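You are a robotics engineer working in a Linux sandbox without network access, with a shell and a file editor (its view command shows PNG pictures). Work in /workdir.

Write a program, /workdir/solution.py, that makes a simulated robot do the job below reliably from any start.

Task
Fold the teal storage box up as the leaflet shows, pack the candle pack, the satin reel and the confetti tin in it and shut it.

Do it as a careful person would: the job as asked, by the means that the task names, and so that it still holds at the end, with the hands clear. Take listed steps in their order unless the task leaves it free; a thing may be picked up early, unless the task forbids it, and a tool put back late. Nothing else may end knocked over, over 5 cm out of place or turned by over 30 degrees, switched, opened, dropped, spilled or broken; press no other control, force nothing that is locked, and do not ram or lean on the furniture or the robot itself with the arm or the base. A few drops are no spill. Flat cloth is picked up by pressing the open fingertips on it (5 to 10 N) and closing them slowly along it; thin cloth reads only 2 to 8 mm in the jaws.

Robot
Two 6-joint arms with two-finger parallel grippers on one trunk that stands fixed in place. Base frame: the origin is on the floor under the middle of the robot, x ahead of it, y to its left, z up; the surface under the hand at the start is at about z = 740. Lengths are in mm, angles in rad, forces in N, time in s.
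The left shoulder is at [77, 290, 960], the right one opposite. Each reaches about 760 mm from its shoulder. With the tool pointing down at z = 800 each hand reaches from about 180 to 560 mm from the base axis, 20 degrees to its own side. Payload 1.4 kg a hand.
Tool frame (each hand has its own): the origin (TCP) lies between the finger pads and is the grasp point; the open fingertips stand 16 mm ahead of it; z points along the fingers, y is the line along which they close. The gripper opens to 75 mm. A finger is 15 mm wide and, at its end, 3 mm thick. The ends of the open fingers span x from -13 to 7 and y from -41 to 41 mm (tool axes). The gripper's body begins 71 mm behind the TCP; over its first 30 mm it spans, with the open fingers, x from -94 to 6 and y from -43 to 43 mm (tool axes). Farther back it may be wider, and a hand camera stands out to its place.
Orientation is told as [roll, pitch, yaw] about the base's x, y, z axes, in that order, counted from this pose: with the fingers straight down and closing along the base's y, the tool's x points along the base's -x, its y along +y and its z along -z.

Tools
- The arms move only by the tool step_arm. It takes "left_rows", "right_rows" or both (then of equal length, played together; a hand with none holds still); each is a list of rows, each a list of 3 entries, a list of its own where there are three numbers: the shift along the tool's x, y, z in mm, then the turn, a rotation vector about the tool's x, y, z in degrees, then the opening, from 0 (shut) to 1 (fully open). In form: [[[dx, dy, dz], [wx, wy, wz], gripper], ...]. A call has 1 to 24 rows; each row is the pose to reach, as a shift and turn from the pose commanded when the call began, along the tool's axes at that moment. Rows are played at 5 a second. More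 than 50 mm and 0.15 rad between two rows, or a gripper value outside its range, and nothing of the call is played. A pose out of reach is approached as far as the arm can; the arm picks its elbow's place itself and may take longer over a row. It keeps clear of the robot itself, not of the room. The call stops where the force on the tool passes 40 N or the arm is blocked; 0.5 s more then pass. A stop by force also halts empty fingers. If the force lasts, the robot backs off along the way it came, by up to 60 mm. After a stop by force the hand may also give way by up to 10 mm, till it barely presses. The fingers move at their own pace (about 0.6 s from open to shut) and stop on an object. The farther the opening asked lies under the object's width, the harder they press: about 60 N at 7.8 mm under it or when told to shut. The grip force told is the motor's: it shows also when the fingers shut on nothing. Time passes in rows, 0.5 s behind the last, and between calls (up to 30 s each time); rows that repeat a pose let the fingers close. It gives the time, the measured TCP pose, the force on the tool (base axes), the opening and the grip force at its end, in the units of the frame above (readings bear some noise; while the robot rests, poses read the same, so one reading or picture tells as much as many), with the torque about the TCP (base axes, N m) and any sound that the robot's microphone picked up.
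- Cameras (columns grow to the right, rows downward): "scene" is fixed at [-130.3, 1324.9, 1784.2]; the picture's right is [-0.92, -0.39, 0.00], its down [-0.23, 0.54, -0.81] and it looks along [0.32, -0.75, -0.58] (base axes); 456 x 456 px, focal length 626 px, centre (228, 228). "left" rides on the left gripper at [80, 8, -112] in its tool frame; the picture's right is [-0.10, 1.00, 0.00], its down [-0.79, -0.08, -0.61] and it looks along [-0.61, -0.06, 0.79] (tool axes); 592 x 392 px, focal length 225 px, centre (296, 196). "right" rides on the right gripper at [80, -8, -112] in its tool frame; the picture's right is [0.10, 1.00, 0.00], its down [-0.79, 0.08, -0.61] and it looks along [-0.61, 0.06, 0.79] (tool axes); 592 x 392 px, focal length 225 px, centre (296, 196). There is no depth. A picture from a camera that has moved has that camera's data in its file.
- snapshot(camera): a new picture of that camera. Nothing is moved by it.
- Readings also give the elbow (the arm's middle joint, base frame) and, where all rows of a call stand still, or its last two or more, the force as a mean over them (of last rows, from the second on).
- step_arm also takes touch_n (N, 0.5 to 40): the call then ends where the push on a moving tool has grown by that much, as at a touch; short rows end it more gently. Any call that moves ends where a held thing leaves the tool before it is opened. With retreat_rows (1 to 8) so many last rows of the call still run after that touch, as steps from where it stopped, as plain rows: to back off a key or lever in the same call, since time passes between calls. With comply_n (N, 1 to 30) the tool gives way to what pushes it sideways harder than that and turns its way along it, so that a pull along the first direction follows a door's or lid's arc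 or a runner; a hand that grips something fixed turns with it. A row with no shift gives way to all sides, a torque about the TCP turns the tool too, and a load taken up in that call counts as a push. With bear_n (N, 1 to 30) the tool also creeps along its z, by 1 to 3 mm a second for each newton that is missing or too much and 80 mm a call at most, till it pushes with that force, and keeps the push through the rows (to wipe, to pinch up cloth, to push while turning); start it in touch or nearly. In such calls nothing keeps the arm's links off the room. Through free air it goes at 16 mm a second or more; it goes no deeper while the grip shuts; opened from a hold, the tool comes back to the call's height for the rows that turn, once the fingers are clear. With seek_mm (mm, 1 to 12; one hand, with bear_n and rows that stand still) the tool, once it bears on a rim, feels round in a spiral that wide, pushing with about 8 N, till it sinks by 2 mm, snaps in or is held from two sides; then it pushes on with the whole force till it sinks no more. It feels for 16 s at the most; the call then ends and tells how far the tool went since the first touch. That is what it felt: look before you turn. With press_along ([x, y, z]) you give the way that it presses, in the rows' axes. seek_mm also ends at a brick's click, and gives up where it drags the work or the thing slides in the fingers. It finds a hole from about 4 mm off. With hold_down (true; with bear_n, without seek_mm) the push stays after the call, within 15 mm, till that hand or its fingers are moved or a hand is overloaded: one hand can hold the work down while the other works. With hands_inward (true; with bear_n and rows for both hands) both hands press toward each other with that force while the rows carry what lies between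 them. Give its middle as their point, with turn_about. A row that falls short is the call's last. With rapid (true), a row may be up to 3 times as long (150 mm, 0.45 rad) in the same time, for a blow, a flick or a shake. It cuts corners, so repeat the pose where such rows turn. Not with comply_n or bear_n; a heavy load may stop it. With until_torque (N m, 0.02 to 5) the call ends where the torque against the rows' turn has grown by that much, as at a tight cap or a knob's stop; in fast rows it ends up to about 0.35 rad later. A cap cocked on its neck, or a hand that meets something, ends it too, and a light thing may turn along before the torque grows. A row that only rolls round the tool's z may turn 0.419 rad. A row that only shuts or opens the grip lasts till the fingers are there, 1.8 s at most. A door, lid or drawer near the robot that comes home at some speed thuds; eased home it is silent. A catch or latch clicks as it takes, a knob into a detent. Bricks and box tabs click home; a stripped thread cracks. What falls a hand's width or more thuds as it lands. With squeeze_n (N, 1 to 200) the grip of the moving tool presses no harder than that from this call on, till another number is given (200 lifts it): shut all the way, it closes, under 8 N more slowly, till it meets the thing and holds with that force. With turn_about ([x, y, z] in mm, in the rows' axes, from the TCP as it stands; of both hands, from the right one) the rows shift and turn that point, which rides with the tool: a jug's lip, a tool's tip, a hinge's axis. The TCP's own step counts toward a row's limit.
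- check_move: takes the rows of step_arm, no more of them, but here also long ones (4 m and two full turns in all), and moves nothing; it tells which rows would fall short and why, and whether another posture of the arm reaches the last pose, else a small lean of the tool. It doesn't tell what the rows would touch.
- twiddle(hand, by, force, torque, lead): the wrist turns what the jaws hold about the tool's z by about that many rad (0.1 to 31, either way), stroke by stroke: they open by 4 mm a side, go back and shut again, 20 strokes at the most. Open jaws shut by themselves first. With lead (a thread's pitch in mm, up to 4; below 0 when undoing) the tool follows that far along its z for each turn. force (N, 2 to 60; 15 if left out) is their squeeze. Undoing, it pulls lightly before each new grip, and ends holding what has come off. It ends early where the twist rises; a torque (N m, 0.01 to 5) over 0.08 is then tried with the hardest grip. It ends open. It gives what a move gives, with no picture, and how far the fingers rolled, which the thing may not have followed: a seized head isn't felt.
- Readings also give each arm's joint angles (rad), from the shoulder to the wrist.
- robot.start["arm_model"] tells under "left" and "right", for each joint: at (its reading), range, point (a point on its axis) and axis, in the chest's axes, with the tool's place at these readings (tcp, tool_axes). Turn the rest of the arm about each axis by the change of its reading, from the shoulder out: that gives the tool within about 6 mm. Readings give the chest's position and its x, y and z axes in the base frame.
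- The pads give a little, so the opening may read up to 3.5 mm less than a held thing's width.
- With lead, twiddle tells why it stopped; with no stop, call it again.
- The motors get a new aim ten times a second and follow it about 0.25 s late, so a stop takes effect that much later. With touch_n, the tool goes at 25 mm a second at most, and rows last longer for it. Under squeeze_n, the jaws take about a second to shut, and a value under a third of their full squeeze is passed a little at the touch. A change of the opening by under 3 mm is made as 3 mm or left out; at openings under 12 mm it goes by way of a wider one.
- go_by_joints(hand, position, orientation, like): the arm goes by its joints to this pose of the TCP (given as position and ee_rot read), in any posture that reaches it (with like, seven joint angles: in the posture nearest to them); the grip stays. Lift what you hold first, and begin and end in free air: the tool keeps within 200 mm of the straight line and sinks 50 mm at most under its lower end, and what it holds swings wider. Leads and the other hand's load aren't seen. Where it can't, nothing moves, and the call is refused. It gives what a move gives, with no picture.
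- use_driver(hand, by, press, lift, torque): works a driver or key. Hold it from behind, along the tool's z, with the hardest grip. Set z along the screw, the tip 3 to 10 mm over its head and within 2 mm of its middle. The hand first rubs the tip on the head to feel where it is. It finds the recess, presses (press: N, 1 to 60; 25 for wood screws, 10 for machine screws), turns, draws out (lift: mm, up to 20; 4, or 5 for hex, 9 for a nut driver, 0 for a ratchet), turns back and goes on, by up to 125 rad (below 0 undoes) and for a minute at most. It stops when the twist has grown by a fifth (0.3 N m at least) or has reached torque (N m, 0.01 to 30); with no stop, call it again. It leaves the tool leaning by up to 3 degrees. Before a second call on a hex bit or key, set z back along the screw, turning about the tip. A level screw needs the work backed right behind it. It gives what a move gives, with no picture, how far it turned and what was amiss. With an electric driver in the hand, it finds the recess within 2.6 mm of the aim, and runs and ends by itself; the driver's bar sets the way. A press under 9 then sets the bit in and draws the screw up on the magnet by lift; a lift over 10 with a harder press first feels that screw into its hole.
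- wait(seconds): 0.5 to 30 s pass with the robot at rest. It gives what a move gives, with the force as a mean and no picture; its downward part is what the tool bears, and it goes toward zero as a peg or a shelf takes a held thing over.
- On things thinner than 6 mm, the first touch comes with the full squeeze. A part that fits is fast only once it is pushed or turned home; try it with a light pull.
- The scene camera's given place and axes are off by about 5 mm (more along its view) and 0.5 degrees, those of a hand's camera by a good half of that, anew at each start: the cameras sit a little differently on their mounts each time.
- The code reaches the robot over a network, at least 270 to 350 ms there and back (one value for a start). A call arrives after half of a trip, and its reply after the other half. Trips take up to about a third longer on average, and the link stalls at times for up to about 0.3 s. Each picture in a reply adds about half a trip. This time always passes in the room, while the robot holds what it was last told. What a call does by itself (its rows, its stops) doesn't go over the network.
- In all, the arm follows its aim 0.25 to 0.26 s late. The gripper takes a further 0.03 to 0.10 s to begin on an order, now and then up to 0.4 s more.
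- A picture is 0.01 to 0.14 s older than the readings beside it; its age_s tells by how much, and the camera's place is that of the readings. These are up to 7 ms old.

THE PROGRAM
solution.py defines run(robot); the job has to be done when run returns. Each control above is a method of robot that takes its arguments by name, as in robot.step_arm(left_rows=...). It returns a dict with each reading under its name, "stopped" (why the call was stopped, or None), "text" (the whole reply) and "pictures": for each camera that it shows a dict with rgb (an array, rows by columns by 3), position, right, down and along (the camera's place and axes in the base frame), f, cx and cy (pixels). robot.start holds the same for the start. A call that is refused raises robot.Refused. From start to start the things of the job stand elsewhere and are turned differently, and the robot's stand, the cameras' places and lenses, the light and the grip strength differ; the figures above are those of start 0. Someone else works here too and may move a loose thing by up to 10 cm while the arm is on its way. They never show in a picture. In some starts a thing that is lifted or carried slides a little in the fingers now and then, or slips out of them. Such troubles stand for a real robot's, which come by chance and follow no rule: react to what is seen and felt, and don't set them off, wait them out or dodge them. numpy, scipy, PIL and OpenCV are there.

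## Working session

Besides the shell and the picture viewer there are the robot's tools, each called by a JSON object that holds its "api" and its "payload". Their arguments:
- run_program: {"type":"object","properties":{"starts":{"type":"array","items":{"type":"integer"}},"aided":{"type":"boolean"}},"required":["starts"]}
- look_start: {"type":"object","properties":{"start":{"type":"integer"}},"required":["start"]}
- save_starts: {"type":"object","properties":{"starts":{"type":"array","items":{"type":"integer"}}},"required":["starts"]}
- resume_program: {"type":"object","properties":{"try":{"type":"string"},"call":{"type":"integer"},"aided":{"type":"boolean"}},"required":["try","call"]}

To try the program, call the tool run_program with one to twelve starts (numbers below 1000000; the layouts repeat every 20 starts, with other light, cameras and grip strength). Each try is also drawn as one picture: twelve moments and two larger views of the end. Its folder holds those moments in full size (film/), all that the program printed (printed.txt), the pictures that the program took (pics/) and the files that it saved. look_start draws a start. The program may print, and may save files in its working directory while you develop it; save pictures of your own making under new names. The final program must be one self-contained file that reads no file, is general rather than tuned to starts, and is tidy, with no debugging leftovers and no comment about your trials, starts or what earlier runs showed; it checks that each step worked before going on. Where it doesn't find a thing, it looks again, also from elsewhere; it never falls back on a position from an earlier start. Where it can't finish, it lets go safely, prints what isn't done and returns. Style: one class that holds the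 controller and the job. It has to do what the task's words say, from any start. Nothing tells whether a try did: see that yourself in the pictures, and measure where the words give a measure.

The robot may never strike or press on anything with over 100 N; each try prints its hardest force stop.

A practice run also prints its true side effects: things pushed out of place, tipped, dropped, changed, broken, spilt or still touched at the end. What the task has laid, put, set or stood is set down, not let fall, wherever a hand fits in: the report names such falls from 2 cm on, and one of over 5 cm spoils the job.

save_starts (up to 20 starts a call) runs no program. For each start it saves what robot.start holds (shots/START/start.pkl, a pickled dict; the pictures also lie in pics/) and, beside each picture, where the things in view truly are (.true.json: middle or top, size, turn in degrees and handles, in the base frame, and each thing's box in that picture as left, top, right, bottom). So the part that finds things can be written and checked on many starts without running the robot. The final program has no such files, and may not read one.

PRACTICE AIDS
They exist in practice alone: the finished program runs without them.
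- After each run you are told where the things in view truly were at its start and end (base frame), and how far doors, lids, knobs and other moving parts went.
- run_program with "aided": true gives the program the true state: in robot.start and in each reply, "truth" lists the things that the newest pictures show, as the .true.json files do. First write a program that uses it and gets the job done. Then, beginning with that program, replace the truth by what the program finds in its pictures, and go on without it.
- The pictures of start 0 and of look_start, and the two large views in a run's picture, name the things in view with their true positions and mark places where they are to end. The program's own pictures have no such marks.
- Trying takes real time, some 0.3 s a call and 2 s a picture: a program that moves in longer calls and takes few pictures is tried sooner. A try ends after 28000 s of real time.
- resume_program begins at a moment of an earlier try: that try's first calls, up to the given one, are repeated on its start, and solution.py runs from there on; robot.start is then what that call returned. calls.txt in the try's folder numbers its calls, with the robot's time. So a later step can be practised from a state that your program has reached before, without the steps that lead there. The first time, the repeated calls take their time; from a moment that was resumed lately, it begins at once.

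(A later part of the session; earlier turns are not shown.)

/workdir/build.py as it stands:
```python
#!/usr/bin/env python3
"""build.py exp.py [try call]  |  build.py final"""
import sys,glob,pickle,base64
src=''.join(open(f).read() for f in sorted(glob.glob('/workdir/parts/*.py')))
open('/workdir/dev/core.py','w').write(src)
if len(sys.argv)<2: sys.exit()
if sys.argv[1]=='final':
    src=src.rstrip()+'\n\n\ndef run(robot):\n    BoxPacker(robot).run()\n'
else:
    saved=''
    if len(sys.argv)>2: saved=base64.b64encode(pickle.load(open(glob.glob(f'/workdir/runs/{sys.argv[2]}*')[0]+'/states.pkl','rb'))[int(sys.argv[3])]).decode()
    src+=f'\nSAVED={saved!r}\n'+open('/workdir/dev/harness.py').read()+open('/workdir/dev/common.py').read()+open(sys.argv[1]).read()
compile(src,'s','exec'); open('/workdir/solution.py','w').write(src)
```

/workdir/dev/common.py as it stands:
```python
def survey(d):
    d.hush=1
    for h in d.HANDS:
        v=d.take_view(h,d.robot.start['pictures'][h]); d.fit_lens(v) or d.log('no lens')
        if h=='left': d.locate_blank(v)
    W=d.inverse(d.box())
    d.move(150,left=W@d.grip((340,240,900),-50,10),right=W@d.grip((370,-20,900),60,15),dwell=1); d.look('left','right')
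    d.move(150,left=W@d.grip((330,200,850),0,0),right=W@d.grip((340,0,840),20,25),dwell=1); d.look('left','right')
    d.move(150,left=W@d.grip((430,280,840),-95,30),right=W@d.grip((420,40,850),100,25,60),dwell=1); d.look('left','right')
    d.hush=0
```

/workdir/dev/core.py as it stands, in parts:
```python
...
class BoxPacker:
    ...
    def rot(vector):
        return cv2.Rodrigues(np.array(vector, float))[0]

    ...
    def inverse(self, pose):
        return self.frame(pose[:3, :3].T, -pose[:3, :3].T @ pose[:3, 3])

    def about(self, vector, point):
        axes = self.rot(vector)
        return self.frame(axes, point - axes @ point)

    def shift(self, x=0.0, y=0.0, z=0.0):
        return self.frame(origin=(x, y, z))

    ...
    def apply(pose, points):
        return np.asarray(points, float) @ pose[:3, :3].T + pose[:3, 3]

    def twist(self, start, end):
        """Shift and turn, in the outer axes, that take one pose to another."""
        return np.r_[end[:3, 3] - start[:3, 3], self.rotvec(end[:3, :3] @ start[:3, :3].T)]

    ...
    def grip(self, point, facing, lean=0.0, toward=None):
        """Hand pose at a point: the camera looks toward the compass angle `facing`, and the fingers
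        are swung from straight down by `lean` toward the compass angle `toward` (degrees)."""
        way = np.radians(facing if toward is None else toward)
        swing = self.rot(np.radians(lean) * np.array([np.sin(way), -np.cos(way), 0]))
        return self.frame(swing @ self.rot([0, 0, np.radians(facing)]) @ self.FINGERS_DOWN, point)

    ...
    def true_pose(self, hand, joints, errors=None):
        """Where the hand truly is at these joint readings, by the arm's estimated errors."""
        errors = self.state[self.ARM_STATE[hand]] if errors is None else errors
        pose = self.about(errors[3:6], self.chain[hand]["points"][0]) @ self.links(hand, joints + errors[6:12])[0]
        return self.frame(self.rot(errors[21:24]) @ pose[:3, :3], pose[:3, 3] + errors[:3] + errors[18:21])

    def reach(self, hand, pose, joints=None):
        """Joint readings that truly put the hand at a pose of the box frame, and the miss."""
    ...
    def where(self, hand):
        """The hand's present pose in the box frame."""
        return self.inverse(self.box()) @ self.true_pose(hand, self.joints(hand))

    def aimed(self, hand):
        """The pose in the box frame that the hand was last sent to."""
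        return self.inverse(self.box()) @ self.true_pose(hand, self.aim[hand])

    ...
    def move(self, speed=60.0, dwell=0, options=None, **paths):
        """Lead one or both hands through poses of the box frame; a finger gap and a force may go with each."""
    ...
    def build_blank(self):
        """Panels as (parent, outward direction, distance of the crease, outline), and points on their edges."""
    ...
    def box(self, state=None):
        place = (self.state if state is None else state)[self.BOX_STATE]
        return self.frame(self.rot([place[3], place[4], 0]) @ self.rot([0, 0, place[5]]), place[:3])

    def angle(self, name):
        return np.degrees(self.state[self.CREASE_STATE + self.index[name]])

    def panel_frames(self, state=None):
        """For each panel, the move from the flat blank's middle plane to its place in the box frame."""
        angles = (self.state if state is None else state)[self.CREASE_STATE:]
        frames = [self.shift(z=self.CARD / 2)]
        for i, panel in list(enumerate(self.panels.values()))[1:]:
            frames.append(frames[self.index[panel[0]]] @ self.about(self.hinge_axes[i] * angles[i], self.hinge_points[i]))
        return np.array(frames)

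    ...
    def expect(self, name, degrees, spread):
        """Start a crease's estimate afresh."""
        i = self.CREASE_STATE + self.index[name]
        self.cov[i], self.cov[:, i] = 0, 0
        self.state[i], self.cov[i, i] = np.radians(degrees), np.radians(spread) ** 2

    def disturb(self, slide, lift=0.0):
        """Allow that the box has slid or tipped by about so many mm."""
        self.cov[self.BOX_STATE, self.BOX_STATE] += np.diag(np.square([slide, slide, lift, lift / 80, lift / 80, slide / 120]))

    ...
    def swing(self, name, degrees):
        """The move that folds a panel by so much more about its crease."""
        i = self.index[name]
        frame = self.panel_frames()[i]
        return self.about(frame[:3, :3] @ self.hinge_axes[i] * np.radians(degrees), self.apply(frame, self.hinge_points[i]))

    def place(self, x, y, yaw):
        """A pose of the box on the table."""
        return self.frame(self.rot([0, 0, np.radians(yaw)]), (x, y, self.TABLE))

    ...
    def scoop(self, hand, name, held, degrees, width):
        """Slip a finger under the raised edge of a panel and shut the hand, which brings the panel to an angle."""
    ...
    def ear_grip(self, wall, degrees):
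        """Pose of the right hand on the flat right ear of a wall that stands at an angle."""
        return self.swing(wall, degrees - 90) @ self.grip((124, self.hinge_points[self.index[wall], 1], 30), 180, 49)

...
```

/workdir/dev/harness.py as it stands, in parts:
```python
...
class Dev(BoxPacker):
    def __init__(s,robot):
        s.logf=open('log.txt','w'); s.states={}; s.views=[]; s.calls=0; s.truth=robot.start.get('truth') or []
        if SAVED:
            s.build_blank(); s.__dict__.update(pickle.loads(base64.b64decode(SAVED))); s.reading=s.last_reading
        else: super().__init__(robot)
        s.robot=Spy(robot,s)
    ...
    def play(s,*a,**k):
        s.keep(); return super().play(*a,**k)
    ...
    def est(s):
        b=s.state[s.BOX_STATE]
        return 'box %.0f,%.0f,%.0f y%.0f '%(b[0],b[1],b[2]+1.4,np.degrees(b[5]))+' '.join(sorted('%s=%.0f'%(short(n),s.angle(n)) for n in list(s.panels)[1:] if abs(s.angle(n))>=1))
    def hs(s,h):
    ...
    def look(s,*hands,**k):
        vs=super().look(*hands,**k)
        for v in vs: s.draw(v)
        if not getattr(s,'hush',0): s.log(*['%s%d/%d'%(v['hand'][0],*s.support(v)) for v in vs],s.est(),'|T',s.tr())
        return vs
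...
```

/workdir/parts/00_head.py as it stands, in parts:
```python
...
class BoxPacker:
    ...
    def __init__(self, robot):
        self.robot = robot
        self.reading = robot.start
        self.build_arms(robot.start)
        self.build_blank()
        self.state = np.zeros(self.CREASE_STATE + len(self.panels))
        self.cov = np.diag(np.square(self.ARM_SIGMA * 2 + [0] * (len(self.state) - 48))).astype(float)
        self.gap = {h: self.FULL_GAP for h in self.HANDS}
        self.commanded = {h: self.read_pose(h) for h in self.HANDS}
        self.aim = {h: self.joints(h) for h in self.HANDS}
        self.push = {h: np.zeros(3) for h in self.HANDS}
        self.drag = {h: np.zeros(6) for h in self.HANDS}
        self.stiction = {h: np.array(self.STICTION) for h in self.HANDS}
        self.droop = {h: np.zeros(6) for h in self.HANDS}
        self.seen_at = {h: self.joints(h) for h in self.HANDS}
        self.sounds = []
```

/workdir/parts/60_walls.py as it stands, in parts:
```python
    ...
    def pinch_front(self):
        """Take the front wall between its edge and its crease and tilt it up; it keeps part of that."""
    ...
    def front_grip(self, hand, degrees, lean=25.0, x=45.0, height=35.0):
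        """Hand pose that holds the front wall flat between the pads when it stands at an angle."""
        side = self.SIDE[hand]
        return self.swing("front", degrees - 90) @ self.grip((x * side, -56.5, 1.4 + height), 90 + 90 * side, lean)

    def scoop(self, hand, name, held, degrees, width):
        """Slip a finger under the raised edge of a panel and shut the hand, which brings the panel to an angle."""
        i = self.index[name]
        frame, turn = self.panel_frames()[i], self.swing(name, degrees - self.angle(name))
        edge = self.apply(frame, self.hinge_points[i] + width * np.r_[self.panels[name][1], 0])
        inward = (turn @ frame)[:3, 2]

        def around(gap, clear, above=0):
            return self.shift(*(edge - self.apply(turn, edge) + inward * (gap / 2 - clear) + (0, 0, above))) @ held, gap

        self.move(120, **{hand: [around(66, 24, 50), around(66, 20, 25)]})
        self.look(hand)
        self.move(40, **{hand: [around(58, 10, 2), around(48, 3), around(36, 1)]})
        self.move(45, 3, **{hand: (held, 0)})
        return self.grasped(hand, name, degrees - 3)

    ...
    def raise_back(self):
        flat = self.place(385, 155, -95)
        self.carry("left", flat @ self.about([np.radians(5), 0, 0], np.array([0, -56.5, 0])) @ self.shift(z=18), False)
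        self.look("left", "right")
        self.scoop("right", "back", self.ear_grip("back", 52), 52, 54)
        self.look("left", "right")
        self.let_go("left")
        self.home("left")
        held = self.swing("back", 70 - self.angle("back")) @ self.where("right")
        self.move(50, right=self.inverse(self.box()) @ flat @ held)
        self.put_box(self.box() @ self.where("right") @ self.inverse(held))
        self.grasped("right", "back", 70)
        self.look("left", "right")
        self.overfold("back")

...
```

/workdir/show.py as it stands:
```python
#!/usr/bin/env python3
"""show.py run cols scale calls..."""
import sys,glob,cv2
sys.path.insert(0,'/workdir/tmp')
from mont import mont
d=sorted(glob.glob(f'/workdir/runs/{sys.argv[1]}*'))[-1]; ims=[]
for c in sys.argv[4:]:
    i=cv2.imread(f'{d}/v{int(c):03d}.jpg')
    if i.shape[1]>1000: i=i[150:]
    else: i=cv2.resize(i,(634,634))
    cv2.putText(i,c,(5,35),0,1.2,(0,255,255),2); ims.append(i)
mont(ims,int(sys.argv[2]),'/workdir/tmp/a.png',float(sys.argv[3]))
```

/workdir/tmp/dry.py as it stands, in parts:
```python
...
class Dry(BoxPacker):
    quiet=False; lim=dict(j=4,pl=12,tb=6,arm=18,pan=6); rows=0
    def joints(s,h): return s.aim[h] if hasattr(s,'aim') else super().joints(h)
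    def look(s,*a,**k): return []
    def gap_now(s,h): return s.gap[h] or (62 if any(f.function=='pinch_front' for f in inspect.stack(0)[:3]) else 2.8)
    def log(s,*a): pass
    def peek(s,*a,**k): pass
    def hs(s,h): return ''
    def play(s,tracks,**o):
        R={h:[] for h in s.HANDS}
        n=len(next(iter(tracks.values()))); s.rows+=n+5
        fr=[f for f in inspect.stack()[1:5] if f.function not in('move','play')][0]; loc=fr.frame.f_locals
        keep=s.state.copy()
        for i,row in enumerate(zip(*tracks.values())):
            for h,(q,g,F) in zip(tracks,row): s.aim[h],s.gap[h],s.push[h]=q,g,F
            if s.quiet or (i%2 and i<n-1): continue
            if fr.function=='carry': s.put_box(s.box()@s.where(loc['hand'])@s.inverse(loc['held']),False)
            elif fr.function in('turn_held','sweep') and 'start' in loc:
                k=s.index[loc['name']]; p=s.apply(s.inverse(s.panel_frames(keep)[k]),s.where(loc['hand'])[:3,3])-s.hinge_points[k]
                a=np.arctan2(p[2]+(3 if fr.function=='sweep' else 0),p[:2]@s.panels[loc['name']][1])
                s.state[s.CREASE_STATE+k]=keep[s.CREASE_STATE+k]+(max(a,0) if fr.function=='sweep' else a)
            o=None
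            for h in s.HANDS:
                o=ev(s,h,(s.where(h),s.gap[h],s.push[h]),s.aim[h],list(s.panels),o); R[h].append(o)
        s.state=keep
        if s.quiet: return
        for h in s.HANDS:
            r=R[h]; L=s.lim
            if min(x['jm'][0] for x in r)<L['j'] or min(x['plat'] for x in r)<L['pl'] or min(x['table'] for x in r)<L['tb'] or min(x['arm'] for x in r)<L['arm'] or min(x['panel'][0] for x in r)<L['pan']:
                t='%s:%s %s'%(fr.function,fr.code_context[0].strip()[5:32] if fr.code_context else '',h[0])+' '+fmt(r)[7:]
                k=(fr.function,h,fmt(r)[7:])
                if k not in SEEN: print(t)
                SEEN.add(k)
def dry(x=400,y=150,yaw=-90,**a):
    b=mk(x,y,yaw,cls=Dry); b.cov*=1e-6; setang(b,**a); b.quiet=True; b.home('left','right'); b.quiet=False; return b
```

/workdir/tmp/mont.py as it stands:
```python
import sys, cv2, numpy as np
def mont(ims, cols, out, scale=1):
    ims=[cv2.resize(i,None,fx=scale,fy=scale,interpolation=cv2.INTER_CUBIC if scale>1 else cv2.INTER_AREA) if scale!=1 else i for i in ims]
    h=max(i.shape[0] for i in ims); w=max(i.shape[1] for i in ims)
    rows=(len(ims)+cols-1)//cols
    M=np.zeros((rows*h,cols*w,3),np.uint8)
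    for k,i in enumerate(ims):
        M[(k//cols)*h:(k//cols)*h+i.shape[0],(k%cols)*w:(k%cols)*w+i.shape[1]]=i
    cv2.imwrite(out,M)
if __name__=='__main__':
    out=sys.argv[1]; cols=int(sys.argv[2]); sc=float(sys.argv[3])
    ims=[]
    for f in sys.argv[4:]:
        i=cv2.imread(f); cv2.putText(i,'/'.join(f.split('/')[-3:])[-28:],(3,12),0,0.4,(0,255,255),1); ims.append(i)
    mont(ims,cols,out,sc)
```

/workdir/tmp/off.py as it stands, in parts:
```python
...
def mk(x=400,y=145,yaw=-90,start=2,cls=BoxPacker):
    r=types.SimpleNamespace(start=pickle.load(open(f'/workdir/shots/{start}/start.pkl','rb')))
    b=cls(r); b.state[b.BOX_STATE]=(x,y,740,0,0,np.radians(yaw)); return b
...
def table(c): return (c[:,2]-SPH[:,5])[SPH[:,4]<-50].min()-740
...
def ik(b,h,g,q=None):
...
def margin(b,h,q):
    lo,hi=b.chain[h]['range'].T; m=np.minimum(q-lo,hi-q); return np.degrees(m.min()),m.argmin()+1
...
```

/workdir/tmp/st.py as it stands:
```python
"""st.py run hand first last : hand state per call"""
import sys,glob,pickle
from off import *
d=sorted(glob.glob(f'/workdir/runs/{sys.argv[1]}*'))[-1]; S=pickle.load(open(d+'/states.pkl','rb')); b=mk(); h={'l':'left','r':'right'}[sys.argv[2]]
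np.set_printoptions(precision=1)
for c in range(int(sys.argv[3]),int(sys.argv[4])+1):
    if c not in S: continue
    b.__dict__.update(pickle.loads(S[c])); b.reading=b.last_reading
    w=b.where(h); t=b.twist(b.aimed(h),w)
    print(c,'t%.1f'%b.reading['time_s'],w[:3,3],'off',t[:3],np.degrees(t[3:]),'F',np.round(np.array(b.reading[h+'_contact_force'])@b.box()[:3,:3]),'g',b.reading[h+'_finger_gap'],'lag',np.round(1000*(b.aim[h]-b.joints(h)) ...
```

```bash
cd /workdir && cat >> tmp/dry.py <<'E'
def load(run,call):
    import glob
    b=mk(cls=Dry); b.__dict__.update(pickle.loads(pickle.load(open(sorted(glob.glob(f'/workdir/runs/{run}*'))[0]+'/states.pkl','rb'))[call])); b.reading=b.last_reading; b.cov=b.cov*1e-6
    return b
E
cd tmp; cat > d2.py <<'E'
from dry import *
b=load('035',43)
print(np.degrees(b.state[24:48][[3,4,5,6,7,8,9,10,11]]), b.state[48:54])
r0=b.reach
def r(h,p,j=None):
    q,m=r0(h,p,j); print(np.degrees(q).round(),round(m,1),p[:3,3].round()); return q,m
b.reach=r
print(np.degrees(b.chain['right']['range']).T)
try: b.scoop("right", "back", b.ear_grip("back", 52), 52, 54)
except Exception as e: print(e)
E
python3 d2.py
```

```text
[-0.06  0.07  0.01  0.26 -0.17 -0.34 -1.79 -0.44  1.89] [381.26 158.21 752.91   0.01   0.04  -1.65]
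[[-148.  -88.    2.  -88.    2. -118.]
 [ 173.  118.  175.   88.  178.  118.]]
[ 23.  21. 105.  45.  65. -56.] 0.0 [274.  18. 110.]
[ 23.  27.  99.  47.  61. -55.] 0.0 [255.  27. 101.]
[ 23.  34.  92.  49.  56. -54.] 0.0 [237.  36.  91.]
[ 23.  40.  85.  51.  52. -52.] 0.0 [218.  44.  82.]
[ 23.  47.  77.  54.  48. -51.] 0.0 [199.  53.  73.]
[ 23.  54.  68.  58.  43. -50.] 0.0 [180.  62.  64.]
[ 23.  63.  57.  62.  39. -48.] 0.0 [162.  70.  55.]
[ 23.  73.  41.  69.  35. -47.] 0.0 [143.  79.  46.]
[ 23.  87.  17.  80.  30. -45.] 7.6 [124.  88.  37.]
the right hand cannot reach [124.  88.  37.]
```

```bash
cd /workdir && python3 - <<'E'
p='parts/60_walls.py'; s=open(p).read()
s=s.replace('''flat @ self.about([np.radians(5), 0, 0], np.array([0, -56.5, 0])) @ self.shift(z=18), False)''','''self.place(360, 155, -95) @ self.about([np.radians(-7), 0, 0], np.array([0, 284, 0])), False)''')
s=s.replace('self.ear_grip("back", 52), 52, 54)','self.ear_grip("back", 60), 60, 54)')
s=s.replace('flat = self.place(385, 155, -95)','flat = self.place(390, 155, -95)')
open(p,'w').write(s)
E
./build.py; cd tmp; cat > d2.py <<'E'
from dry import *
b=load('035',40); b.lim['j']=30
b.raise_back()
E
python3 d2.py; cd ..;  ./B "d.raise_back()" 035 40
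```

```text
carry:move(70, 1, **{hand: self.i l j3 24@0 pl 50 tb 87 pan 32 F/fing@0 arm 99
scoop:move(120, **{hand: [around( l j3 27@0 pl 57 tb 123 pan 32 F/fing@0 arm 99
scoop:move(40, **{hand: [around(5 r j5 30@0 pl 233 tb 5 pan 17 Rbe/fing@2 arm 184
pause:play({hand: [(self.aim[hand l j3 27@0 pl 57 tb 123 pan 32 F/fing@0 arm 99
let_go:move(80, **{hand: [(pose, g l j3 27@0 pl 48 tb 115 pan 33 F/fing@0 arm 99
let_go:move(80, **{hand: [(pose, g r j5 30@0 pl 231 tb 44 pan 1 Rw/body@0 arm 183
home:move(170, 1, **{hand: (squa l j4 17@4 pl 80 tb 167 pan 83 F/fing@0 arm 99
home:move(170, 1, **{hand: (squa r j5 30@0 pl 231 tb 44 pan 1 Rw/body@0 arm 189
raise_back:move(50, right=self.inverse l j4 17@0 pl 151 tb 230 pan 99 base/tip@0 arm 99
raise_back:move(50, right=self.inverse r j5 32@0 pl 235 tb 24 pan -1 Rw/body@2 arm 224
pause:play({hand: [(self.aim[hand l j4 17@0 pl 151 tb 230 pan 99 base/tip@0 arm 99
pause:play({hand: [(self.aim[hand r j5 39@0 pl 246 tb 24 pan -1 Rw/fing@0 arm 224
overfold:move(150, left=self.grip((- l j4 18@0 pl 152 tb 215 pan 99 base/tip@0 arm 99
overfold:move(150, left=self.grip((- r j5 39@0 pl 246 tb 24 pan 1 Rw/body@0 arm 237
turn_held:move(50, 1, **{hand: [(self l j4 23@0 pl 157 tb 215 pan 79 tuck/fing@4 arm 99
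turn_held:move(50, 1, **{hand: [(self r j4 18@7 pl 15 tb 5 pan -0 Rfe/body@7 arm 271
turn_held:move(50, 1, **{hand: [(self l j4 23@0 pl 157 tb 215 pan 79 tuck/fing@3 arm 99
turn_held:move(50, 1, **{hand: [(self r j4 22@0 pl 28 tb 7 pan 1 Rw/body@1 arm 271
let_go:move(80, **{hand: [(pose, g l j4 23@0 pl 157 tb 215 pan 99 base/tip@0 arm 99
let_go:move(80, **{hand: [(pose, g r j5 43@3 pl 229 tb 26 pan 1 Rw/body@0 arm 278
```

{"api": "resume_program", "payload": {"try": "035_start0", "call": 40, "aided": true}}

```text
start 0: the program ran to its end; ended at 102 s after 24 calls; force stops 0; side effects: none; picture: runs/036_start0/film.png
truly, at the start (base frame, mm): teal storage box middle [388.0, 138.0, 741.0], turned -102.0 degrees; candle pack middle [543.0, -152.0, 753.0], turned -80.0 degrees; teal storage box inside top [392.0, 137.0, 743.0], turned -102.0 degrees; satin reel middle [448.0, -162.0, 754.0], turned -93.0 degrees; confetti tin middle [369.0, -172.0, 754.0], turned -73.0 degrees; parts tray middle [463.0, -161.0, 745.0], turned -83.0 degrees; teal storage box front wall middle [303.0, 156.0, 741.0], turned to 0.0 degrees (shut 90.0, open 0.0); teal storage box right inner wall middle [347.0, -49.0, 741.0], turned to 0.0 degrees (shut 90.0, open 0.0); teal storage box right front ear middle [280.0, 44.0, 741.0], turned to -0.0 degrees (shut 90.0, open 0.0); teal storage box right wall top middle [354.0, -17.0, 741.0], turned to 0.0 degrees (shut 90.0, open 0.0); teal storage box right outer wall middle [361.0, 16.0, 741.0], turned to -0.0 degrees (shut 90.0, open 0.0); teal storage box left front ear middle [329.0, 268.0, 741.0], turned to -0.0 degrees (shut 90.0, open 0.0); teal storage box right back ear middle [447.0, 7.0, 741.0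], turned to 0.0 degrees (shut 90.0, open 0.0); teal storage box back wall middle [473.0, 119.0, 741.0], turned to -0.0 degrees (shut 90.0, open 0.0); teal storage box left outer wall middle [414.0, 259.0, 741.0], turned to -0.0 degrees (shut 90.0, open 0.0); teal storage box left wall top middle [421.0, 292.0, 741.0], turned to 0.0 degrees (shut 90.0, open 0.0)
truly, at the end (base frame, mm): teal storage box middle [333.0, 167.0, 741.0], turned -87.0 degrees; candle pack middle [543.0, -152.0, 753.0], turned -80.0 degrees; teal storage box inside top [337.0, 168.0, 743.0], turned -87.0 degrees; satin reel middle [448.0, -162.0, 754.0], turned -93.0 degrees; confetti tin middle [369.0, -172.0, 754.0], turned -73.0 degrees; teal storage box right lid wing middle [443.0, 69.0, 848.0], turned to -2.1 degrees (shut 90.0, open 0.0); teal storage box right back ear middle [409.0, 57.0, 767.0], turned to -5.3 degrees (shut 90.0, open 0.0); teal storage box right wall top middle [342.0, 10.0, 742.0], turned to 1.1 degrees (shut 90.0, open 0.0); teal storage box right inner wall middle [343.0, -23.0, 743.0], turned to 0.9 degrees (shut 90.0, open 0.0); teal storage box right outer wall middle [340.0, 44.0, 742.0], turned to 0.4 degrees (shut 90.0, open 0.0); teal storage box right front ear middle [263.0, 49.0, 762.0], turned to 0.6 degrees (shut 90.0, open 0.0); teal storage box lid middle [437.0, 173.0, 847.0], turned to -1.4 degrees (shut 90.0, open 0.0); teal storage box back wall middle [402.0, 171.0, 770.0], turned to 66.7 degrees (shut 90.0, open 0.0); teal storage box left inner wall middle [323.0, 358.0, 742.0], turned to 0.1 degrees (shut 90.0, open 0.0); teal storage box left lid wing middle [431.0, 277.0, 848.0], turned to 0.4 degrees (shut 90.0, open 0.0); parts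 tray middle [463.0, -161.0, 745.0], turned -83.0 degrees
truly, parts that move: teal storage box front wall turns from 90 (shut) to 0 (open) degrees: 0 at the start, 0 to 113.5 on the way, 44.9 at the end; teal storage box right inner wall turns from 90 (shut) to 0 (open) degrees: 0 at the start, 0 to 0.9 on the way, 0.9 at the end; teal storage box right front ear turns from 90 (shut) to 0 (open) degrees: -0 at the start, -0 to 0.9 on the way, 0.6 at the end; teal storage box right wall top turns from 90 (shut) to 0 (open) degrees: 0 at the start, 0 to 1.3 on the way, 1.1 at the end; teal storage box right outer wall turns from 90 (shut) to 0 (open) degrees: -0 at the start, -0.1 to 2.3 on the way, 0.4 at the end; teal storage box left front ear turns from 90 (shut) to 0 (open) degrees: -0 at the start, -0 to -0 on the way, 0 at the end; teal storage box right back ear turns from 90 (shut) to 0 (open) degrees: 0 at the start, -18 to 4.3 on the way, -5.3 at the end; teal storage box back wall turns from 90 (shut) to 0 (open) degrees: -0 at the start, -0.1 to 137.3 on the way, 66.7 at the end
```

```bash
cd /workdir && ./L 0 | cut -c1-260
```

```text
/workdir/runs/036_start0
[43] l216/250 r250/418 box 361,155,773 y-95 F=58 |T box 358,152,775 y-95 t9 B=1 F=57
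[45] r108/231 box 362,154,774 y-94 F=59 |T box 359,152,775 y-95 t9 B=1 F=57 lid=1
[48] jaws r [127.9  72.6  23.5] off[ 3.9  1.8 -2.7] F[-1  6  0] g5.7
[50] l32/144 r11/190 box 378,158,774 y-99 B=60 F=59 |T box 340,159,783 y-99 t9 B=15 F=79 Rbe=-17 Rw=-3 lid=-1
[54] jaws r [127.8  58.1  32.3] off[ -3.4 -10.    5.7] F[-3  4 -1] g3.3
[56] l49/339 r64/231 box 362,171,741 y-98 B=62 F=58 |T box 351,170,750 y-103 t5 B=39 Rbe=-17 Ro=2 Rw=-14 lid=-3
[60] l147/182 r59/112 box 341,174,741 y-86 B=132 F=59 |T box 335,171,744 y-86 t1 B=137 F=44 Rbe=-2 Ro=1 Rt=1 Rw=-8 lid=-7
[64] l120/164 r153/313 box 339,172,741 y-87 B=67 F=59 |T box 333,167,741 y-87 t0 B=66 Rbe=-5 Rt=1 Rw=-2 lid=-1
[64] end 100.4 cpu 2
```

```bash
cd /workdir && ./show.py 036 3 0.5 45 49 50 55 59 60; cd tmp; python3 st.py 036 r 44 62
```

```text
44 t71.5 [123.9  87.1  13.3] off [-0.1  0.6  2.4] [0.5 0.1 0.2] F [1. 1. 1.] g 64.9 lag [ 0  6 -1 -1 -3  5]
45 t71.5 [123.6  88.4   9.8] off [-0.1  0.6  2.4] [0.5 0.1 0.2] F [1. 1. 1.] g 64.9 lag [ 0  6 -1 -1 -3  5]
46 t73.9 [124.5  85.   -3.8] off [0.5 2.  8.3] [ 0.4  0.1 -0.4] F [ 4. -8.  3.] g 36.3 lag [ 3 21 -7 -1 -3 -7]
47 t76.3 [128.   72.6  23.5] off [ 4.   1.8 -2.7] [-0.8 -0.5 -0.9] F [-0.  6. -0.] g 5.7 lag [  9  -6   0  -2  -2 -10]
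48 t77.6 [127.4  69.7  23.1] off [ 3.9  1.8 -2.7] [-0.8 -0.5 -0.9] F [-1.  6.  0.] g 5.7 lag [  9  -6   0  -2  -2 -10]
49 t77.6 [127.4  69.7  23.1] off [ 3.9  1.8 -2.7] [-0.8 -0.5 -0.9] F [-1.  6.  0.] g 5.7 lag [  9  -6   0  -2  -2 -10]
50 t77.6 [127.6  67.5  23. ] off [ 3.8  2.1 -2.7] [-0.8 -0.5 -0.9] F [-1.  6.  0.] g 5.7 lag [  9  -6   0  -2  -2 -10]
51 t80.8 [127.4  61.6  25.8] off [ 3.5 -3.8  0.2] [-2.3 -0.3 -0.7] F [-0.  2.  1.] g 3.5 lag [  6  -3  -5 -18  17 -13]
52 t83.5 [127.5  60.8  26.2] off [ 3.7 -4.6  0.6] [-2.5 -0.3 -0.7] F [-1.  3.  1.] g 3.3 lag [  6  -4  -3 -24  19 -11]
53 t84.9 [127.9  58.3  32.2] off [-3.3 -9.8  5.7] [-4.2  0.9 -0.8] F [-3.  5.  1.] g 3.3 lag [ -1  -5   5 -21  49 -40]
54 t86.2 [130.1  70.4  32.2] off [-3.7 -9.9  5.7] [-4.2  1.2 -0.8] F [-3.  4. -1.] g 3.3 lag [ -1  -4   1 -17  52 -41]
55 t86.2 [130.1  70.4  32.2] off [-3.7 -9.9  5.7] [-4.2  1.2 -0.8] F [-3.  4. -1.] g 3.3 lag [ -1  -4   1 -17  52 -41]
56 t86.2 [135.6  80.1  31.1] off [ -3.  -10.1   5.8] [-4.3  0.9 -0.8] F [-3.  4. -1.] g 3.3 lag [ -1  -4   1 -17  52 -41]
57 t89.3 [135.6  79.9  31.1] off [ -3.  -10.3   5.7] [-4.2  0.8 -0.8] F [-2.  5.  1.] g 3.3 lag [ -2  -3   2 -19  49 -41]
58 t93.8 [127.1  25.1  35.2] off [-8.5 -4.2  7.6] [-2.1  2.6  1.1] F [ 1. -1.  7.] g 2.2 lag [  1  27   0  -9  41 -40]
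59 t93.8 [127.1  25.1  35.2] off [-8.5 -4.2  7.6] [-2.1  2.6  1.1] F [ 1. -1.  7.] g 2.2 lag [  1  27   0  -9  41 -40]
60 t93.8 [132.   22.8  33.7] off [-9.2 -2.4  7.6] [-1.5  3.   1.1] F [ 1. -1.  7.] g 2.2 lag [  1  27   0  -9  41 -40]
61 t98.2 [133.9  62.4  48.3] off [1.8 1.4 0.5] [-1.6  0.2 -0.4] F [ 2. -3.  2.] g 2.0 lag [ 11 -12  28 -35  18  -4]
62 t100.4 [162.7  63.2  81. ] off [ 0.2  3.1 -1.9] [-1.4  0.3 -0.3] F [-4.  6. -2.] g 40.3 lag [ 10 -25  35 -28  17  -3]
```

View /workdir/tmp/a.png

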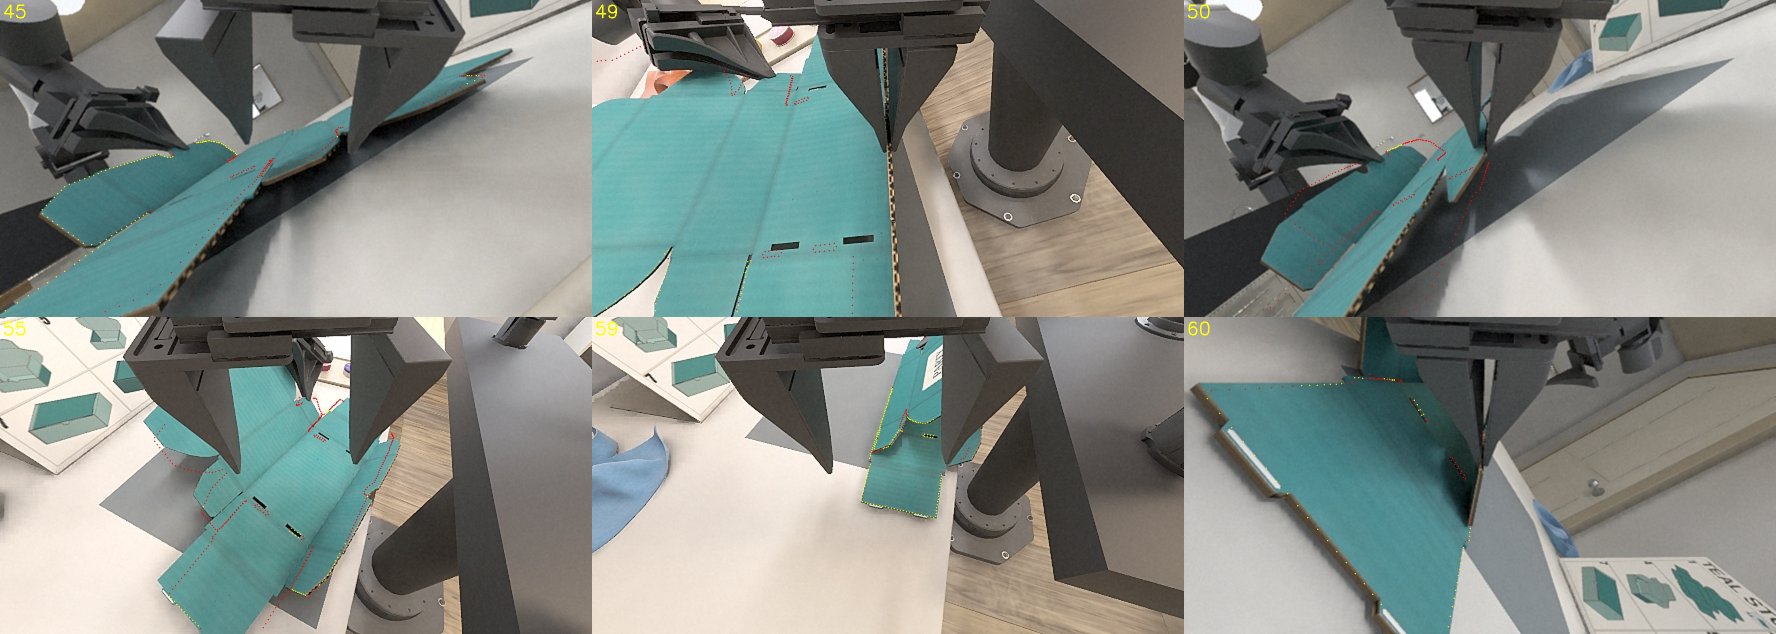

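```bash
cd /workdir/tmp; cat > d3.py <<'E'
from off import *
for X,Y,yaw in((360,155,-90),(360,155,-105),(360,155,-120),(380,130,-110)):
  for lean in (62,70,78):
    b=mk(X,Y,yaw); b.state[50]=790; out=[]; q=None
    for a in (90,75,60,45,30,15,0):
        g=b.swing('back',a-90)@b.grip((124,56.5,30),180,lean); q,m=ik(b,'right',g,q)
        if a==90: q90=q
        out.insert(0,'%d:j%d %.0f'%(a,*margin(b,'right',q)[::-1]) if m<1 else '%d:--'%a)
    q=q90
    for a in (110,130,150):
        g=b.swing('back',a-90)@b.grip((124,56.5,30),180,lean); q,m=ik(b,'right',g,q)
        out.append('%d:j%d %.0f'%(a,*margin(b,'right',q)[::-1]) if m<1 else '%d:--'%a)
    print(X,Y,yaw,lean,' | '.join(out))
E
python3 d3.py
```

```text
360 155 -90 62 0:-- | 15:-- | 30:-- | 45:j5 17 | 60:j5 23 | 75:j5 30 | 90:j5 37 | 110:j5 46 | 130:j4 29 | 150:--
360 155 -90 70 0:-- | 15:j5 3 | 30:j5 8 | 45:j5 14 | 60:j5 19 | 75:j5 25 | 90:j5 30 | 110:j5 38 | 130:j4 20 | 150:--
360 155 -90 78 0:j5 5 | 15:j5 6 | 30:j5 9 | 45:j5 13 | 60:j5 17 | 75:j5 21 | 90:j5 25 | 110:j4 27 | 130:j4 10 | 150:--
360 155 -105 62 0:j5 4 | 15:j5 8 | 30:j5 15 | 45:j5 23 | 60:j5 32 | 75:j5 41 | 90:j3 42 | 110:j3 32 | 130:j4 17 | 150:--
360 155 -105 70 0:j4 3 | 15:j5 13 | 30:j5 18 | 45:j5 24 | 60:j5 31 | 75:j5 39 | 90:j4 36 | 110:j4 22 | 130:j4 4 | 150:--
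360 155 -105 78 0:-- | 15:j4 8 | 30:j4 17 | 45:j4 22 | 60:j4 23 | 75:j4 21 | 90:j4 16 | 110:j4 6 | 130:-- | 150:--
360 155 -120 62 0:-- | 15:j4 14 | 30:j5 28 | 45:j5 37 | 60:j3 37 | 75:j3 33 | 90:j3 29 | 110:j3 26 | 130:j4 18 | 150:--
360 155 -120 70 0:-- | 15:-- | 30:j4 10 | 45:j4 18 | 60:j4 22 | 75:j4 23 | 90:j4 20 | 110:j4 13 | 130:-- | 150:--
360 155 -120 78 0:-- | 15:-- | 30:-- | 45:-- | 60:-- | 75:j4 2 | 90:-- | 110:-- | 130:-- | 150:--
380 130 -110 62 0:j5 4 | 15:j5 8 | 30:j5 16 | 45:j5 24 | 60:j5 33 | 75:j5 43 | 90:j3 38 | 110:j3 29 | 130:j4 15 | 150:--
380 130 -110 70 0:-- | 15:j5 14 | 30:j5 19 | 45:j5 25 | 60:j5 32 | 75:j4 40 | 90:j4 33 | 110:j4 19 | 130:-- | 150:--
380 130 -110 78 0:-- | 15:j4 4 | 30:j4 13 | 45:j4 18 | 60:j4 19 | 75:j4 17 | 90:j4 12 | 110:j4 2 | 130:-- | 150:--
```

```bash
cd /workdir && cat > parts/50_hold.py <<'E'

    # ------------------------------------------------------------------ handling card

    @staticmethod
    def sprung(degrees):
        """The angle that a crease springs back to from the farthest it was folded."""
        return max(0.0, 0.6 * degrees - 8, degrees - 60.5)

    def swing(self, name, degrees):
        """The move that folds a panel by so much more about its crease."""
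        i = self.index[name]
        frame = self.panel_frames()[i]
        return self.about(frame[:3, :3] @ self.hinge_axes[i] * np.radians(degrees), self.apply(frame, self.hinge_points[i]))

    def place(self, x, y, yaw=-90.0, height=0.0, tilt=0.0):
        """A state of the box: over the table by a height, and with its front raised by a tilt."""
        yaw, tilt = np.radians([yaw, tilt])
        return np.array([x, y, self.TABLE + height, -tilt * np.cos(yaw), -tilt * np.sin(yaw), yaw])

    def askew(self):
        """By how many degrees the box is turned from lying square to the robot."""
        return np.degrees(self.state[self.BOX_STATE][5]) + 90

    def lies_flat(self):
        """Take it that the box lies on the table."""
        level = self.BOX_STATE.start + np.arange(2, 5)
        self.state[level], self.cov[level], self.cov[:, level] = (self.TABLE, 0, 0), 0, 0

    def reachable(self, hand, pose):
        return self.reach(hand, pose)[1] < 1

    def gap_now(self, hand):
        return self.reading[hand + "_finger_gap"]

    def pause(self, hand, rows=2):
        self.play({hand: [(self.aim[hand], self.gap[hand], self.push[hand])] * rows})

    def await_jaws(self, hand):
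        """Wait until the fingers have come to rest; gives their gap."""
        for _ in range(8):
            before = self.gap_now(hand)
            self.pause(hand)
            if abs(self.gap_now(hand) - before) < 0.5:
                break
        return self.gap_now(hand)

    def holds_card(self, hand):
        return 0.8 < self.gap_now(hand) < 6

    def on_panel(self, hand, joints, state):
        """The pose of a hand as seen from the panel that it holds."""
        panel = self.box(state) @ self.panel_frames(state)[self.index[self.holding[hand]]]
        return self.inverse(panel) @ self.true_pose(hand, joints, state[self.ARM_STATE[hand]])

    def feel(self, hand, held=None):
        """Correct the estimate by a held panel: it lies in the plane of the pads, and stays where it was gripped."""
        joints = self.joints(hand)

        def misfit(state):
            pose = self.on_panel(hand, joints, state)
            slip = [] if held is None else self.twist(held, pose)[[0, 1, 5]] / (2, 2, 0.03)
            return np.r_[pose[2, [0, 2, 3]] / (0.025, 0.04, 1.5), slip]

        error = misfit(self.state)
        jac = np.array([misfit(self.state + step) - error for step in np.eye(len(self.state)) * 1e-4]).T / 1e-4
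        gain = self.cov @ jac.T @ np.linalg.inv(jac @ self.cov @ jac.T + np.eye(len(error)))
        self.state, self.cov = self.state - gain @ error, self.cov - gain @ jac @ self.cov

    def grasp(self, hand, name, degrees):
        """Make sure that the shut fingers hold a panel, which then stands at about this angle."""
        self.await_jaws(hand)
        if not self.holds_card(hand):
            raise RuntimeError(f"the {hand} hand missed the {name} panel")
        self.holding[hand] = name
        self.expect(name, degrees, 6)
        self.disturb(8)
        self.feel(hand)

    def reshape(self, place=None, angles=None, press=None):
        """With the hands that hold panels, bring the box to a place and creases to angles; each may press down."""
        start, goal = self.state.copy(), self.state.copy()
        goal[self.BOX_STATE] = start[self.BOX_STATE] if place is None else place
        for name, degrees in (angles or {}).items():
            goal[self.CREASE_STATE + self.index[name]] = np.radians(degrees)
        states = np.linspace(start, goal, int(np.abs(goal - start)[self.CREASE_STATE:].max() / 0.2) + 2)[1:]
        held = {hand: self.on_panel(hand, self.joints(hand), start) for hand in self.holding}
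        self.move(60, 1, **{hand: [(self.inverse(self.box()) @ self.box(state) @ self.panel_frames(state)[self.index[name]] @ held[hand],
                                    0, np.array([0, 0, -(press or {}).get(hand, 0.0)])) for state in states]
                            for hand, name in self.holding.items()})
        self.state = goal
        for name in self.holding.values():
            self.expect(name, self.angle(name), 5)
        self.disturb(8, 8)
        if goal[self.BOX_STATE][2] == self.TABLE:
            self.lies_flat()
        for hand, name in self.holding.items():
            if not self.holds_card(hand):
                raise RuntimeError(f"the {name} panel slipped from the {hand} hand")
            self.feel(hand, held[hand])

    def let_go(self, hand, gap=40.0, back=45.0):
        pose = self.where(hand)
        self.holding.pop(hand, None)
        self.move(80, **{hand: [(pose, gap), pose, pose @ self.shift(z=-back)]})

    def pin(self, hand, pose):
        """Press the shut fingertips on a part that lies on the table."""
        self.move(120, **{hand: (self.shift(z=20) @ pose, 0)})
        self.move(40, **{hand: [pose, (pose, 0, np.array([0, 0, -7.0]))]})

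    def home(self, *hands):
        """Take hands to where they overlook the box."""
        spots = {"left": self.grip((-130, -50, 150), 30, 8), "right": self.grip((275, -20, 130), 172, 25)}
        squared = self.frame(self.rot([0, 0, -np.radians(self.askew())]))
        self.move(170, 1, **{hand: (squared @ spots[hand], self.FULL_GAP) for hand in hands})
E
python3 - <<'E'
p='parts/60_walls.py'; s=open(p).read()
a=s.index('    def scoop(')
s=s[:a]+'''    def scoop_front(self):
        """Slip a finger under the raised edge of the front wall and shut the hand on it, while the other pins the blank."""
        start, end = np.radians([self.angle("front"), 68])
        held = self.front_grip("left", 68, 0, 40, 61 - min(61 * np.sin(start), 26))
        to_edge = 61 * np.array([0, np.cos(end) - np.cos(start), np.sin(start) - np.sin(end)])
        inward = np.array([0, np.sin(end), np.cos(end)])

        def around(gap, clear, above=0):
            return self.shift(*(to_edge + inward * (gap / 2 - clear) + (0, 0, above))) @ held, gap

        self.pin("right", self.grip((150, 20, 2), 175 - self.askew(), 35))
        self.move(120, left=[around(66, 24, 50), around(66, 20, 25)])
        self.look("left")
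        self.move(40, left=[around(58, 10, 2), around(48, 3), around(36, 1)])
        self.move(45, 3, left=(held, 0))
        self.grasp("left", "front", 65)
        self.move(60, right=self.shift(z=25) @ self.aimed("right"))
        self.home("right")

    def raise_front(self):
        for _ in range(6):
            if self.angle("front") < 10:
                self.pinch_front()
        self.scoop_front()
        self.look("left", "right")
        self.reshape(self.place(385, 155), {"front": 90})
        self.look("left", "right")
        held, start = self.where("left"), self.angle("front")
        top = max(a for a in range(100, 130, 4) if self.reachable("left", self.swing("front", a + 3 - start) @ held))
        self.reshape(angles={"front": top}, press={"left": 2})
        self.look("left", "right")
        self.reshape(angles={"front": self.sprung(top - 5)})
        self.look("left", "right")

    def raise_back(self):
        """With the blank held up by its front wall, take the back wall by its right ear and fold it well over."""
        rest = self.angle("front")
        self.reshape(self.place(365, 160, -100, 56, 11.4))
        self.look("left", "right")
        held = self.swing("back", 38 - 90) @ self.grip((124, 56.5, 30), 180, 68)
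        around = self.frame(held[:3, :3], self.apply(self.swing("back", self.angle("back") - 38), held[:3, 3]))
        self.move(140, right=[(self.shift(110, 0, 50) @ around, 44), self.shift(45, 10) @ around])
        self.look("right")
        self.move(50, 3, right=[around, (around, 32), (held, 0)])
        self.disturb(0, 4)
        self.grasp("right", "back", 36)
        self.look("left", "right")
        self.reshape(self.place(375, 160, -95, 64, 14), {"back": 90}, {"left": -1.5, "right": 1.5})
        self.look("left", "right")
        self.reshape(self.place(385, 160, -88, 68, 18), {"back": 149, "front": rest - 8}, {"left": -2, "right": 2})
        self.look("left", "right")
        self.reshape(self.place(385, 160, -90, 50, 0), {"back": 84, "front": rest - 6})
        self.look("left", "right")
        self.let_go("right")
        self.reshape(self.place(385, 160), {"front": 90})
        self.home("right")
        self.expect("back", 84, 8)
        self.look("left", "right")
'''
open(p,'w').write(s)
p='parts/00_head.py'; s=open(p).read()
s=s.replace("        self.sounds = []\n","        self.holding = {}\n        self.sounds = []\n"); open(p,'w').write(s)
p='tmp/dry.py'; s=open(p).read()
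a=s.index("            if fr.function=='carry'"); b=s.index("            o=None")
s=s[:a]+'''            if fr.function=='reshape': s.state=loc['start']+(i+1)/n*(loc['goal']-loc['start'])
            elif fr.function in s.follow: s.follow[fr.function](s,loc,keep)
'''+s[b:]
s=s.replace("quiet=False; lim","follow={}; quiet=False; lim")
s=s.replace("            for h in s.HANDS:\n                r=R[h]; L=s.lim","            for h in s.HANDS:\n                r=R[h]; L=s.lim\n                if h not in tracks and min(x['arm'] for x in r)>=L['arm'] and min(x['panel'][0] for x in r)>=min(L['pan'],r[0]['panel'][0]-1): continue")
open(p,'w').write(s)
p='dev/harness.py'; s=open(p).read()
s=s.replace("s.build_blank(); s.__dict__","s.build_blank(); s.holding={}; s.__dict__")
s=s.replace("'box %.0f,%.0f,%.0f y%.0f '%(b[0],b[1],b[2]+1.4,np.degrees(b[5]))","'box %.0f,%.0f,%.0f y%.0f t%.0f '%(b[0],b[1],b[2]+1.4,np.degrees(b[5]),np.degrees(np.hypot(b[3],b[4])))")
open(p,'w').write(s)
E
./build.py; cd tmp; cat > d2.py <<'E'
from dry import *
b=load('033',21); b.holding={}; b.lim['j']=10; b.lim['pan']=10
b.raise_front(); b.raise_back()
E
python3 d2.py; cd ..;  ./B "d.raise_front(); d.log('FRONT'); d.raise_back()" 033 21
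```

```text
reshape:move(60, 1, **{hand: [(self l j4 8@3 pl 126 tb 68 pan 27 F/fing@1 arm 99
raise_back:move(140, right=[(self.shif r j5 8@7 pl 161 tb -3 pan 44 Ri/fing@8 arm 186
raise_back:move(50, 3, right=[around,  r j5 10@0 pl 179 tb -3 pan 21 Rbe/fing@3 arm 195
reshape:move(60, 1, **{hand: [(self l j3 44@0 pl 121 tb 165 pan -3 tuck/wrist@6 arm 99
reshape:move(60, 1, **{hand: [(self r j4 32@6 pl 107 tb 22 pan -1 Ri/body@5 arm 102
reshape:move(60, 1, **{hand: [(self l j3 22@6 pl 56 tb 120 pan -3 tuck/wrist@0 arm 99
reshape:move(60, 1, **{hand: [(self r j5 30@6 pl 120 tb 22 pan -1 Ri/body@0 arm 103
```

```bash
cd /workdir && python3 - <<'E'
p='parts/60_walls.py'; s=open(p).read()
s=s.replace('self.reshape(self.place(365, 160, -100, 56, 11.4))','self.reshape(self.place(370, 160, -100, 88, 8), {"front": rest - 10})')
s=s.replace('self.place(375, 160, -95, 64, 14)','self.place(375, 160, -95, 80, 14)').replace('self.place(385, 160, -88, 68, 18)','self.place(385, 160, -88, 85, 18)').replace('rest - 8}','rest - 12}').replace('self.place(385, 160, -90, 50, 0)','self.place(385, 160, -90, 70, 0)')
open(p,'w').write(s)
E
./build.py; cd tmp; python3 d2.py; cd ..;  ./B "d.raise_front(); d.log('FRONT'); d.raise_back()" 033 21
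```

```text
reshape:move(60, 1, **{hand: [(self l j4 8@3 pl 126 tb 68 pan 27 F/fing@1 arm 99
raise_back:move(140, right=[(self.shif r j5 9@6 pl 163 tb 33 pan 44 Ri/fing@7 arm 199
reshape:move(60, 1, **{hand: [(self l j3 37@0 pl 112 tb 174 pan -1 tuck/body@5 arm 99
reshape:move(60, 1, **{hand: [(self r j5 33@0 pl 116 tb 39 pan -1 Ri/body@5 arm 105
reshape:move(60, 1, **{hand: [(self l j3 25@6 pl 70 tb 140 pan -1 tuck/body@0 arm 99
reshape:move(60, 1, **{hand: [(self r j5 30@6 pl 129 tb 39 pan -1 Ri/body@0 arm 105
```

{"api": "resume_program", "payload": {"try": "033_start0", "call": 21, "aided": true}}

```text
start 0: the program ran to its end; ended at 101 s after 43 calls; force stops 0; side effects: box front is still touched; picture: runs/037_start0/film.png
truly, at the start (base frame, mm): teal storage box middle [388.0, 138.0, 741.0], turned -102.0 degrees; candle pack middle [543.0, -152.0, 753.0], turned -80.0 degrees; teal storage box inside top [392.0, 137.0, 743.0], turned -102.0 degrees; satin reel middle [448.0, -162.0, 754.0], turned -93.0 degrees; confetti tin middle [369.0, -172.0, 754.0], turned -73.0 degrees; parts tray middle [463.0, -161.0, 745.0], turned -83.0 degrees; teal storage box front wall middle [303.0, 156.0, 741.0], turned to 0.0 degrees (shut 90.0, open 0.0); teal storage box right inner wall middle [347.0, -49.0, 741.0], turned to 0.0 degrees (shut 90.0, open 0.0); teal storage box right front ear middle [280.0, 44.0, 741.0], turned to -0.0 degrees (shut 90.0, open 0.0); teal storage box right wall top middle [354.0, -17.0, 741.0], turned to 0.0 degrees (shut 90.0, open 0.0); teal storage box right outer wall middle [361.0, 16.0, 741.0], turned to -0.0 degrees (shut 90.0, open 0.0); teal storage box left front ear middle [329.0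, 268.0, 741.0], turned to -0.0 degrees (shut 90.0, open 0.0); teal storage box right back ear middle [447.0, 7.0, 741.0], turned to 0.0 degrees (shut 90.0, open 0.0); teal storage box back wall middle [473.0, 119.0, 741.0], turned to -0.0 degrees (shut 90.0, open 0.0); teal storage box left outer wall middle [414.0, 259.0, 741.0], turned to -0.0 degrees (shut 90.0, open 0.0); teal storage box left wall top middle [421.0, 292.0, 741.0], turned to 0.0 degrees (shut 90.0, open 0.0)
truly, at the end (base frame, mm): teal storage box middle [382.0, 156.0, 742.0], turned -91.0 degrees; candle pack middle [543.0, -152.0, 753.0], turned -80.0 degrees; teal storage box inside top [386.0, 156.0, 743.0], turned -91.0 degrees; satin reel middle [448.0, -162.0, 754.0], turned -93.0 degrees; confetti tin middle [369.0, -172.0, 754.0], turned -73.0 degrees; teal storage box front wall middle [325.0, 156.0, 772.0], turned to 88.9 degrees (shut 90.0, open 0.0); teal storage box left front ear middle [326.0, 271.0, 771.0], turned to 0.0 degrees (shut 90.0, open 0.0); teal storage box left outer wall middle [383.0, 280.0, 742.0], turned to 0.1 degrees (shut 90.0, open 0.0); teal storage box back wall middle [452.0, 155.0, 769.0], turned to 63.9 degrees (shut 90.0, open 0.0); teal storage box left wall top middle [383.0, 314.0, 742.0], turned to -0.1 degrees (shut 90.0, open 0.0); teal storage box left back ear middle [453.0, 270.0, 767.0], turned to -1.1 degrees (shut 90.0, open 0.0); teal storage box right front ear middle [324.0, 41.0, 771.0], turned to -0.0 degrees (shut 90.0, open 0.0); teal storage box right inner wall middle [380.0, -35.0, 743.0], turned to -0.0 degrees (shut 90.0, open 0.0); teal storage box lid middle [490.0, 155.0, 845.0], turned to -0.8 degrees (shut 90.0, open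 0.0); teal storage box left inner wall middle [384.0, 347.0, 742.0], turned to -0.1 degrees (shut 90.0, open 0.0); parts tray middle [463.0, -161.0, 745.0], turned -83.0 degrees
truly, parts that move: teal storage box front wall turns from 90 (shut) to 0 (open) degrees: 0 at the start, 0 to 113.3 on the way, 88.9 at the end; teal storage box right inner wall turns from 90 (shut) to 0 (open) degrees: 0 at the start, 0 to 0 on the way, -0 at the end; teal storage box right front ear turns from 90 (shut) to 0 (open) degrees: -0 at the start, -0 to -0 on the way, -0 at the end; teal storage box right wall top turns from 90 (shut) to 0 (open) degrees: 0 at the start, 0 to 0.7 on the way, 0.6 at the end; teal storage box right outer wall turns from 90 (shut) to 0 (open) degrees: -0 at the start, -0.2 to 0.7 on the way, 0.7 at the end; teal storage box left front ear turns from 90 (shut) to 0 (open) degrees: -0 at the start, -0 to -0 on the way, 0 at the end; teal storage box right back ear turns from 90 (shut) to 0 (open) degrees: 0 at the start, -3.8 to 1.6 on the way, 0.9 at the end; teal storage box back wall turns from 90 (shut) to 0 (open) degrees: -0 at the start, -0.1 to 137.3 on the way, 63.9 at the end
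```

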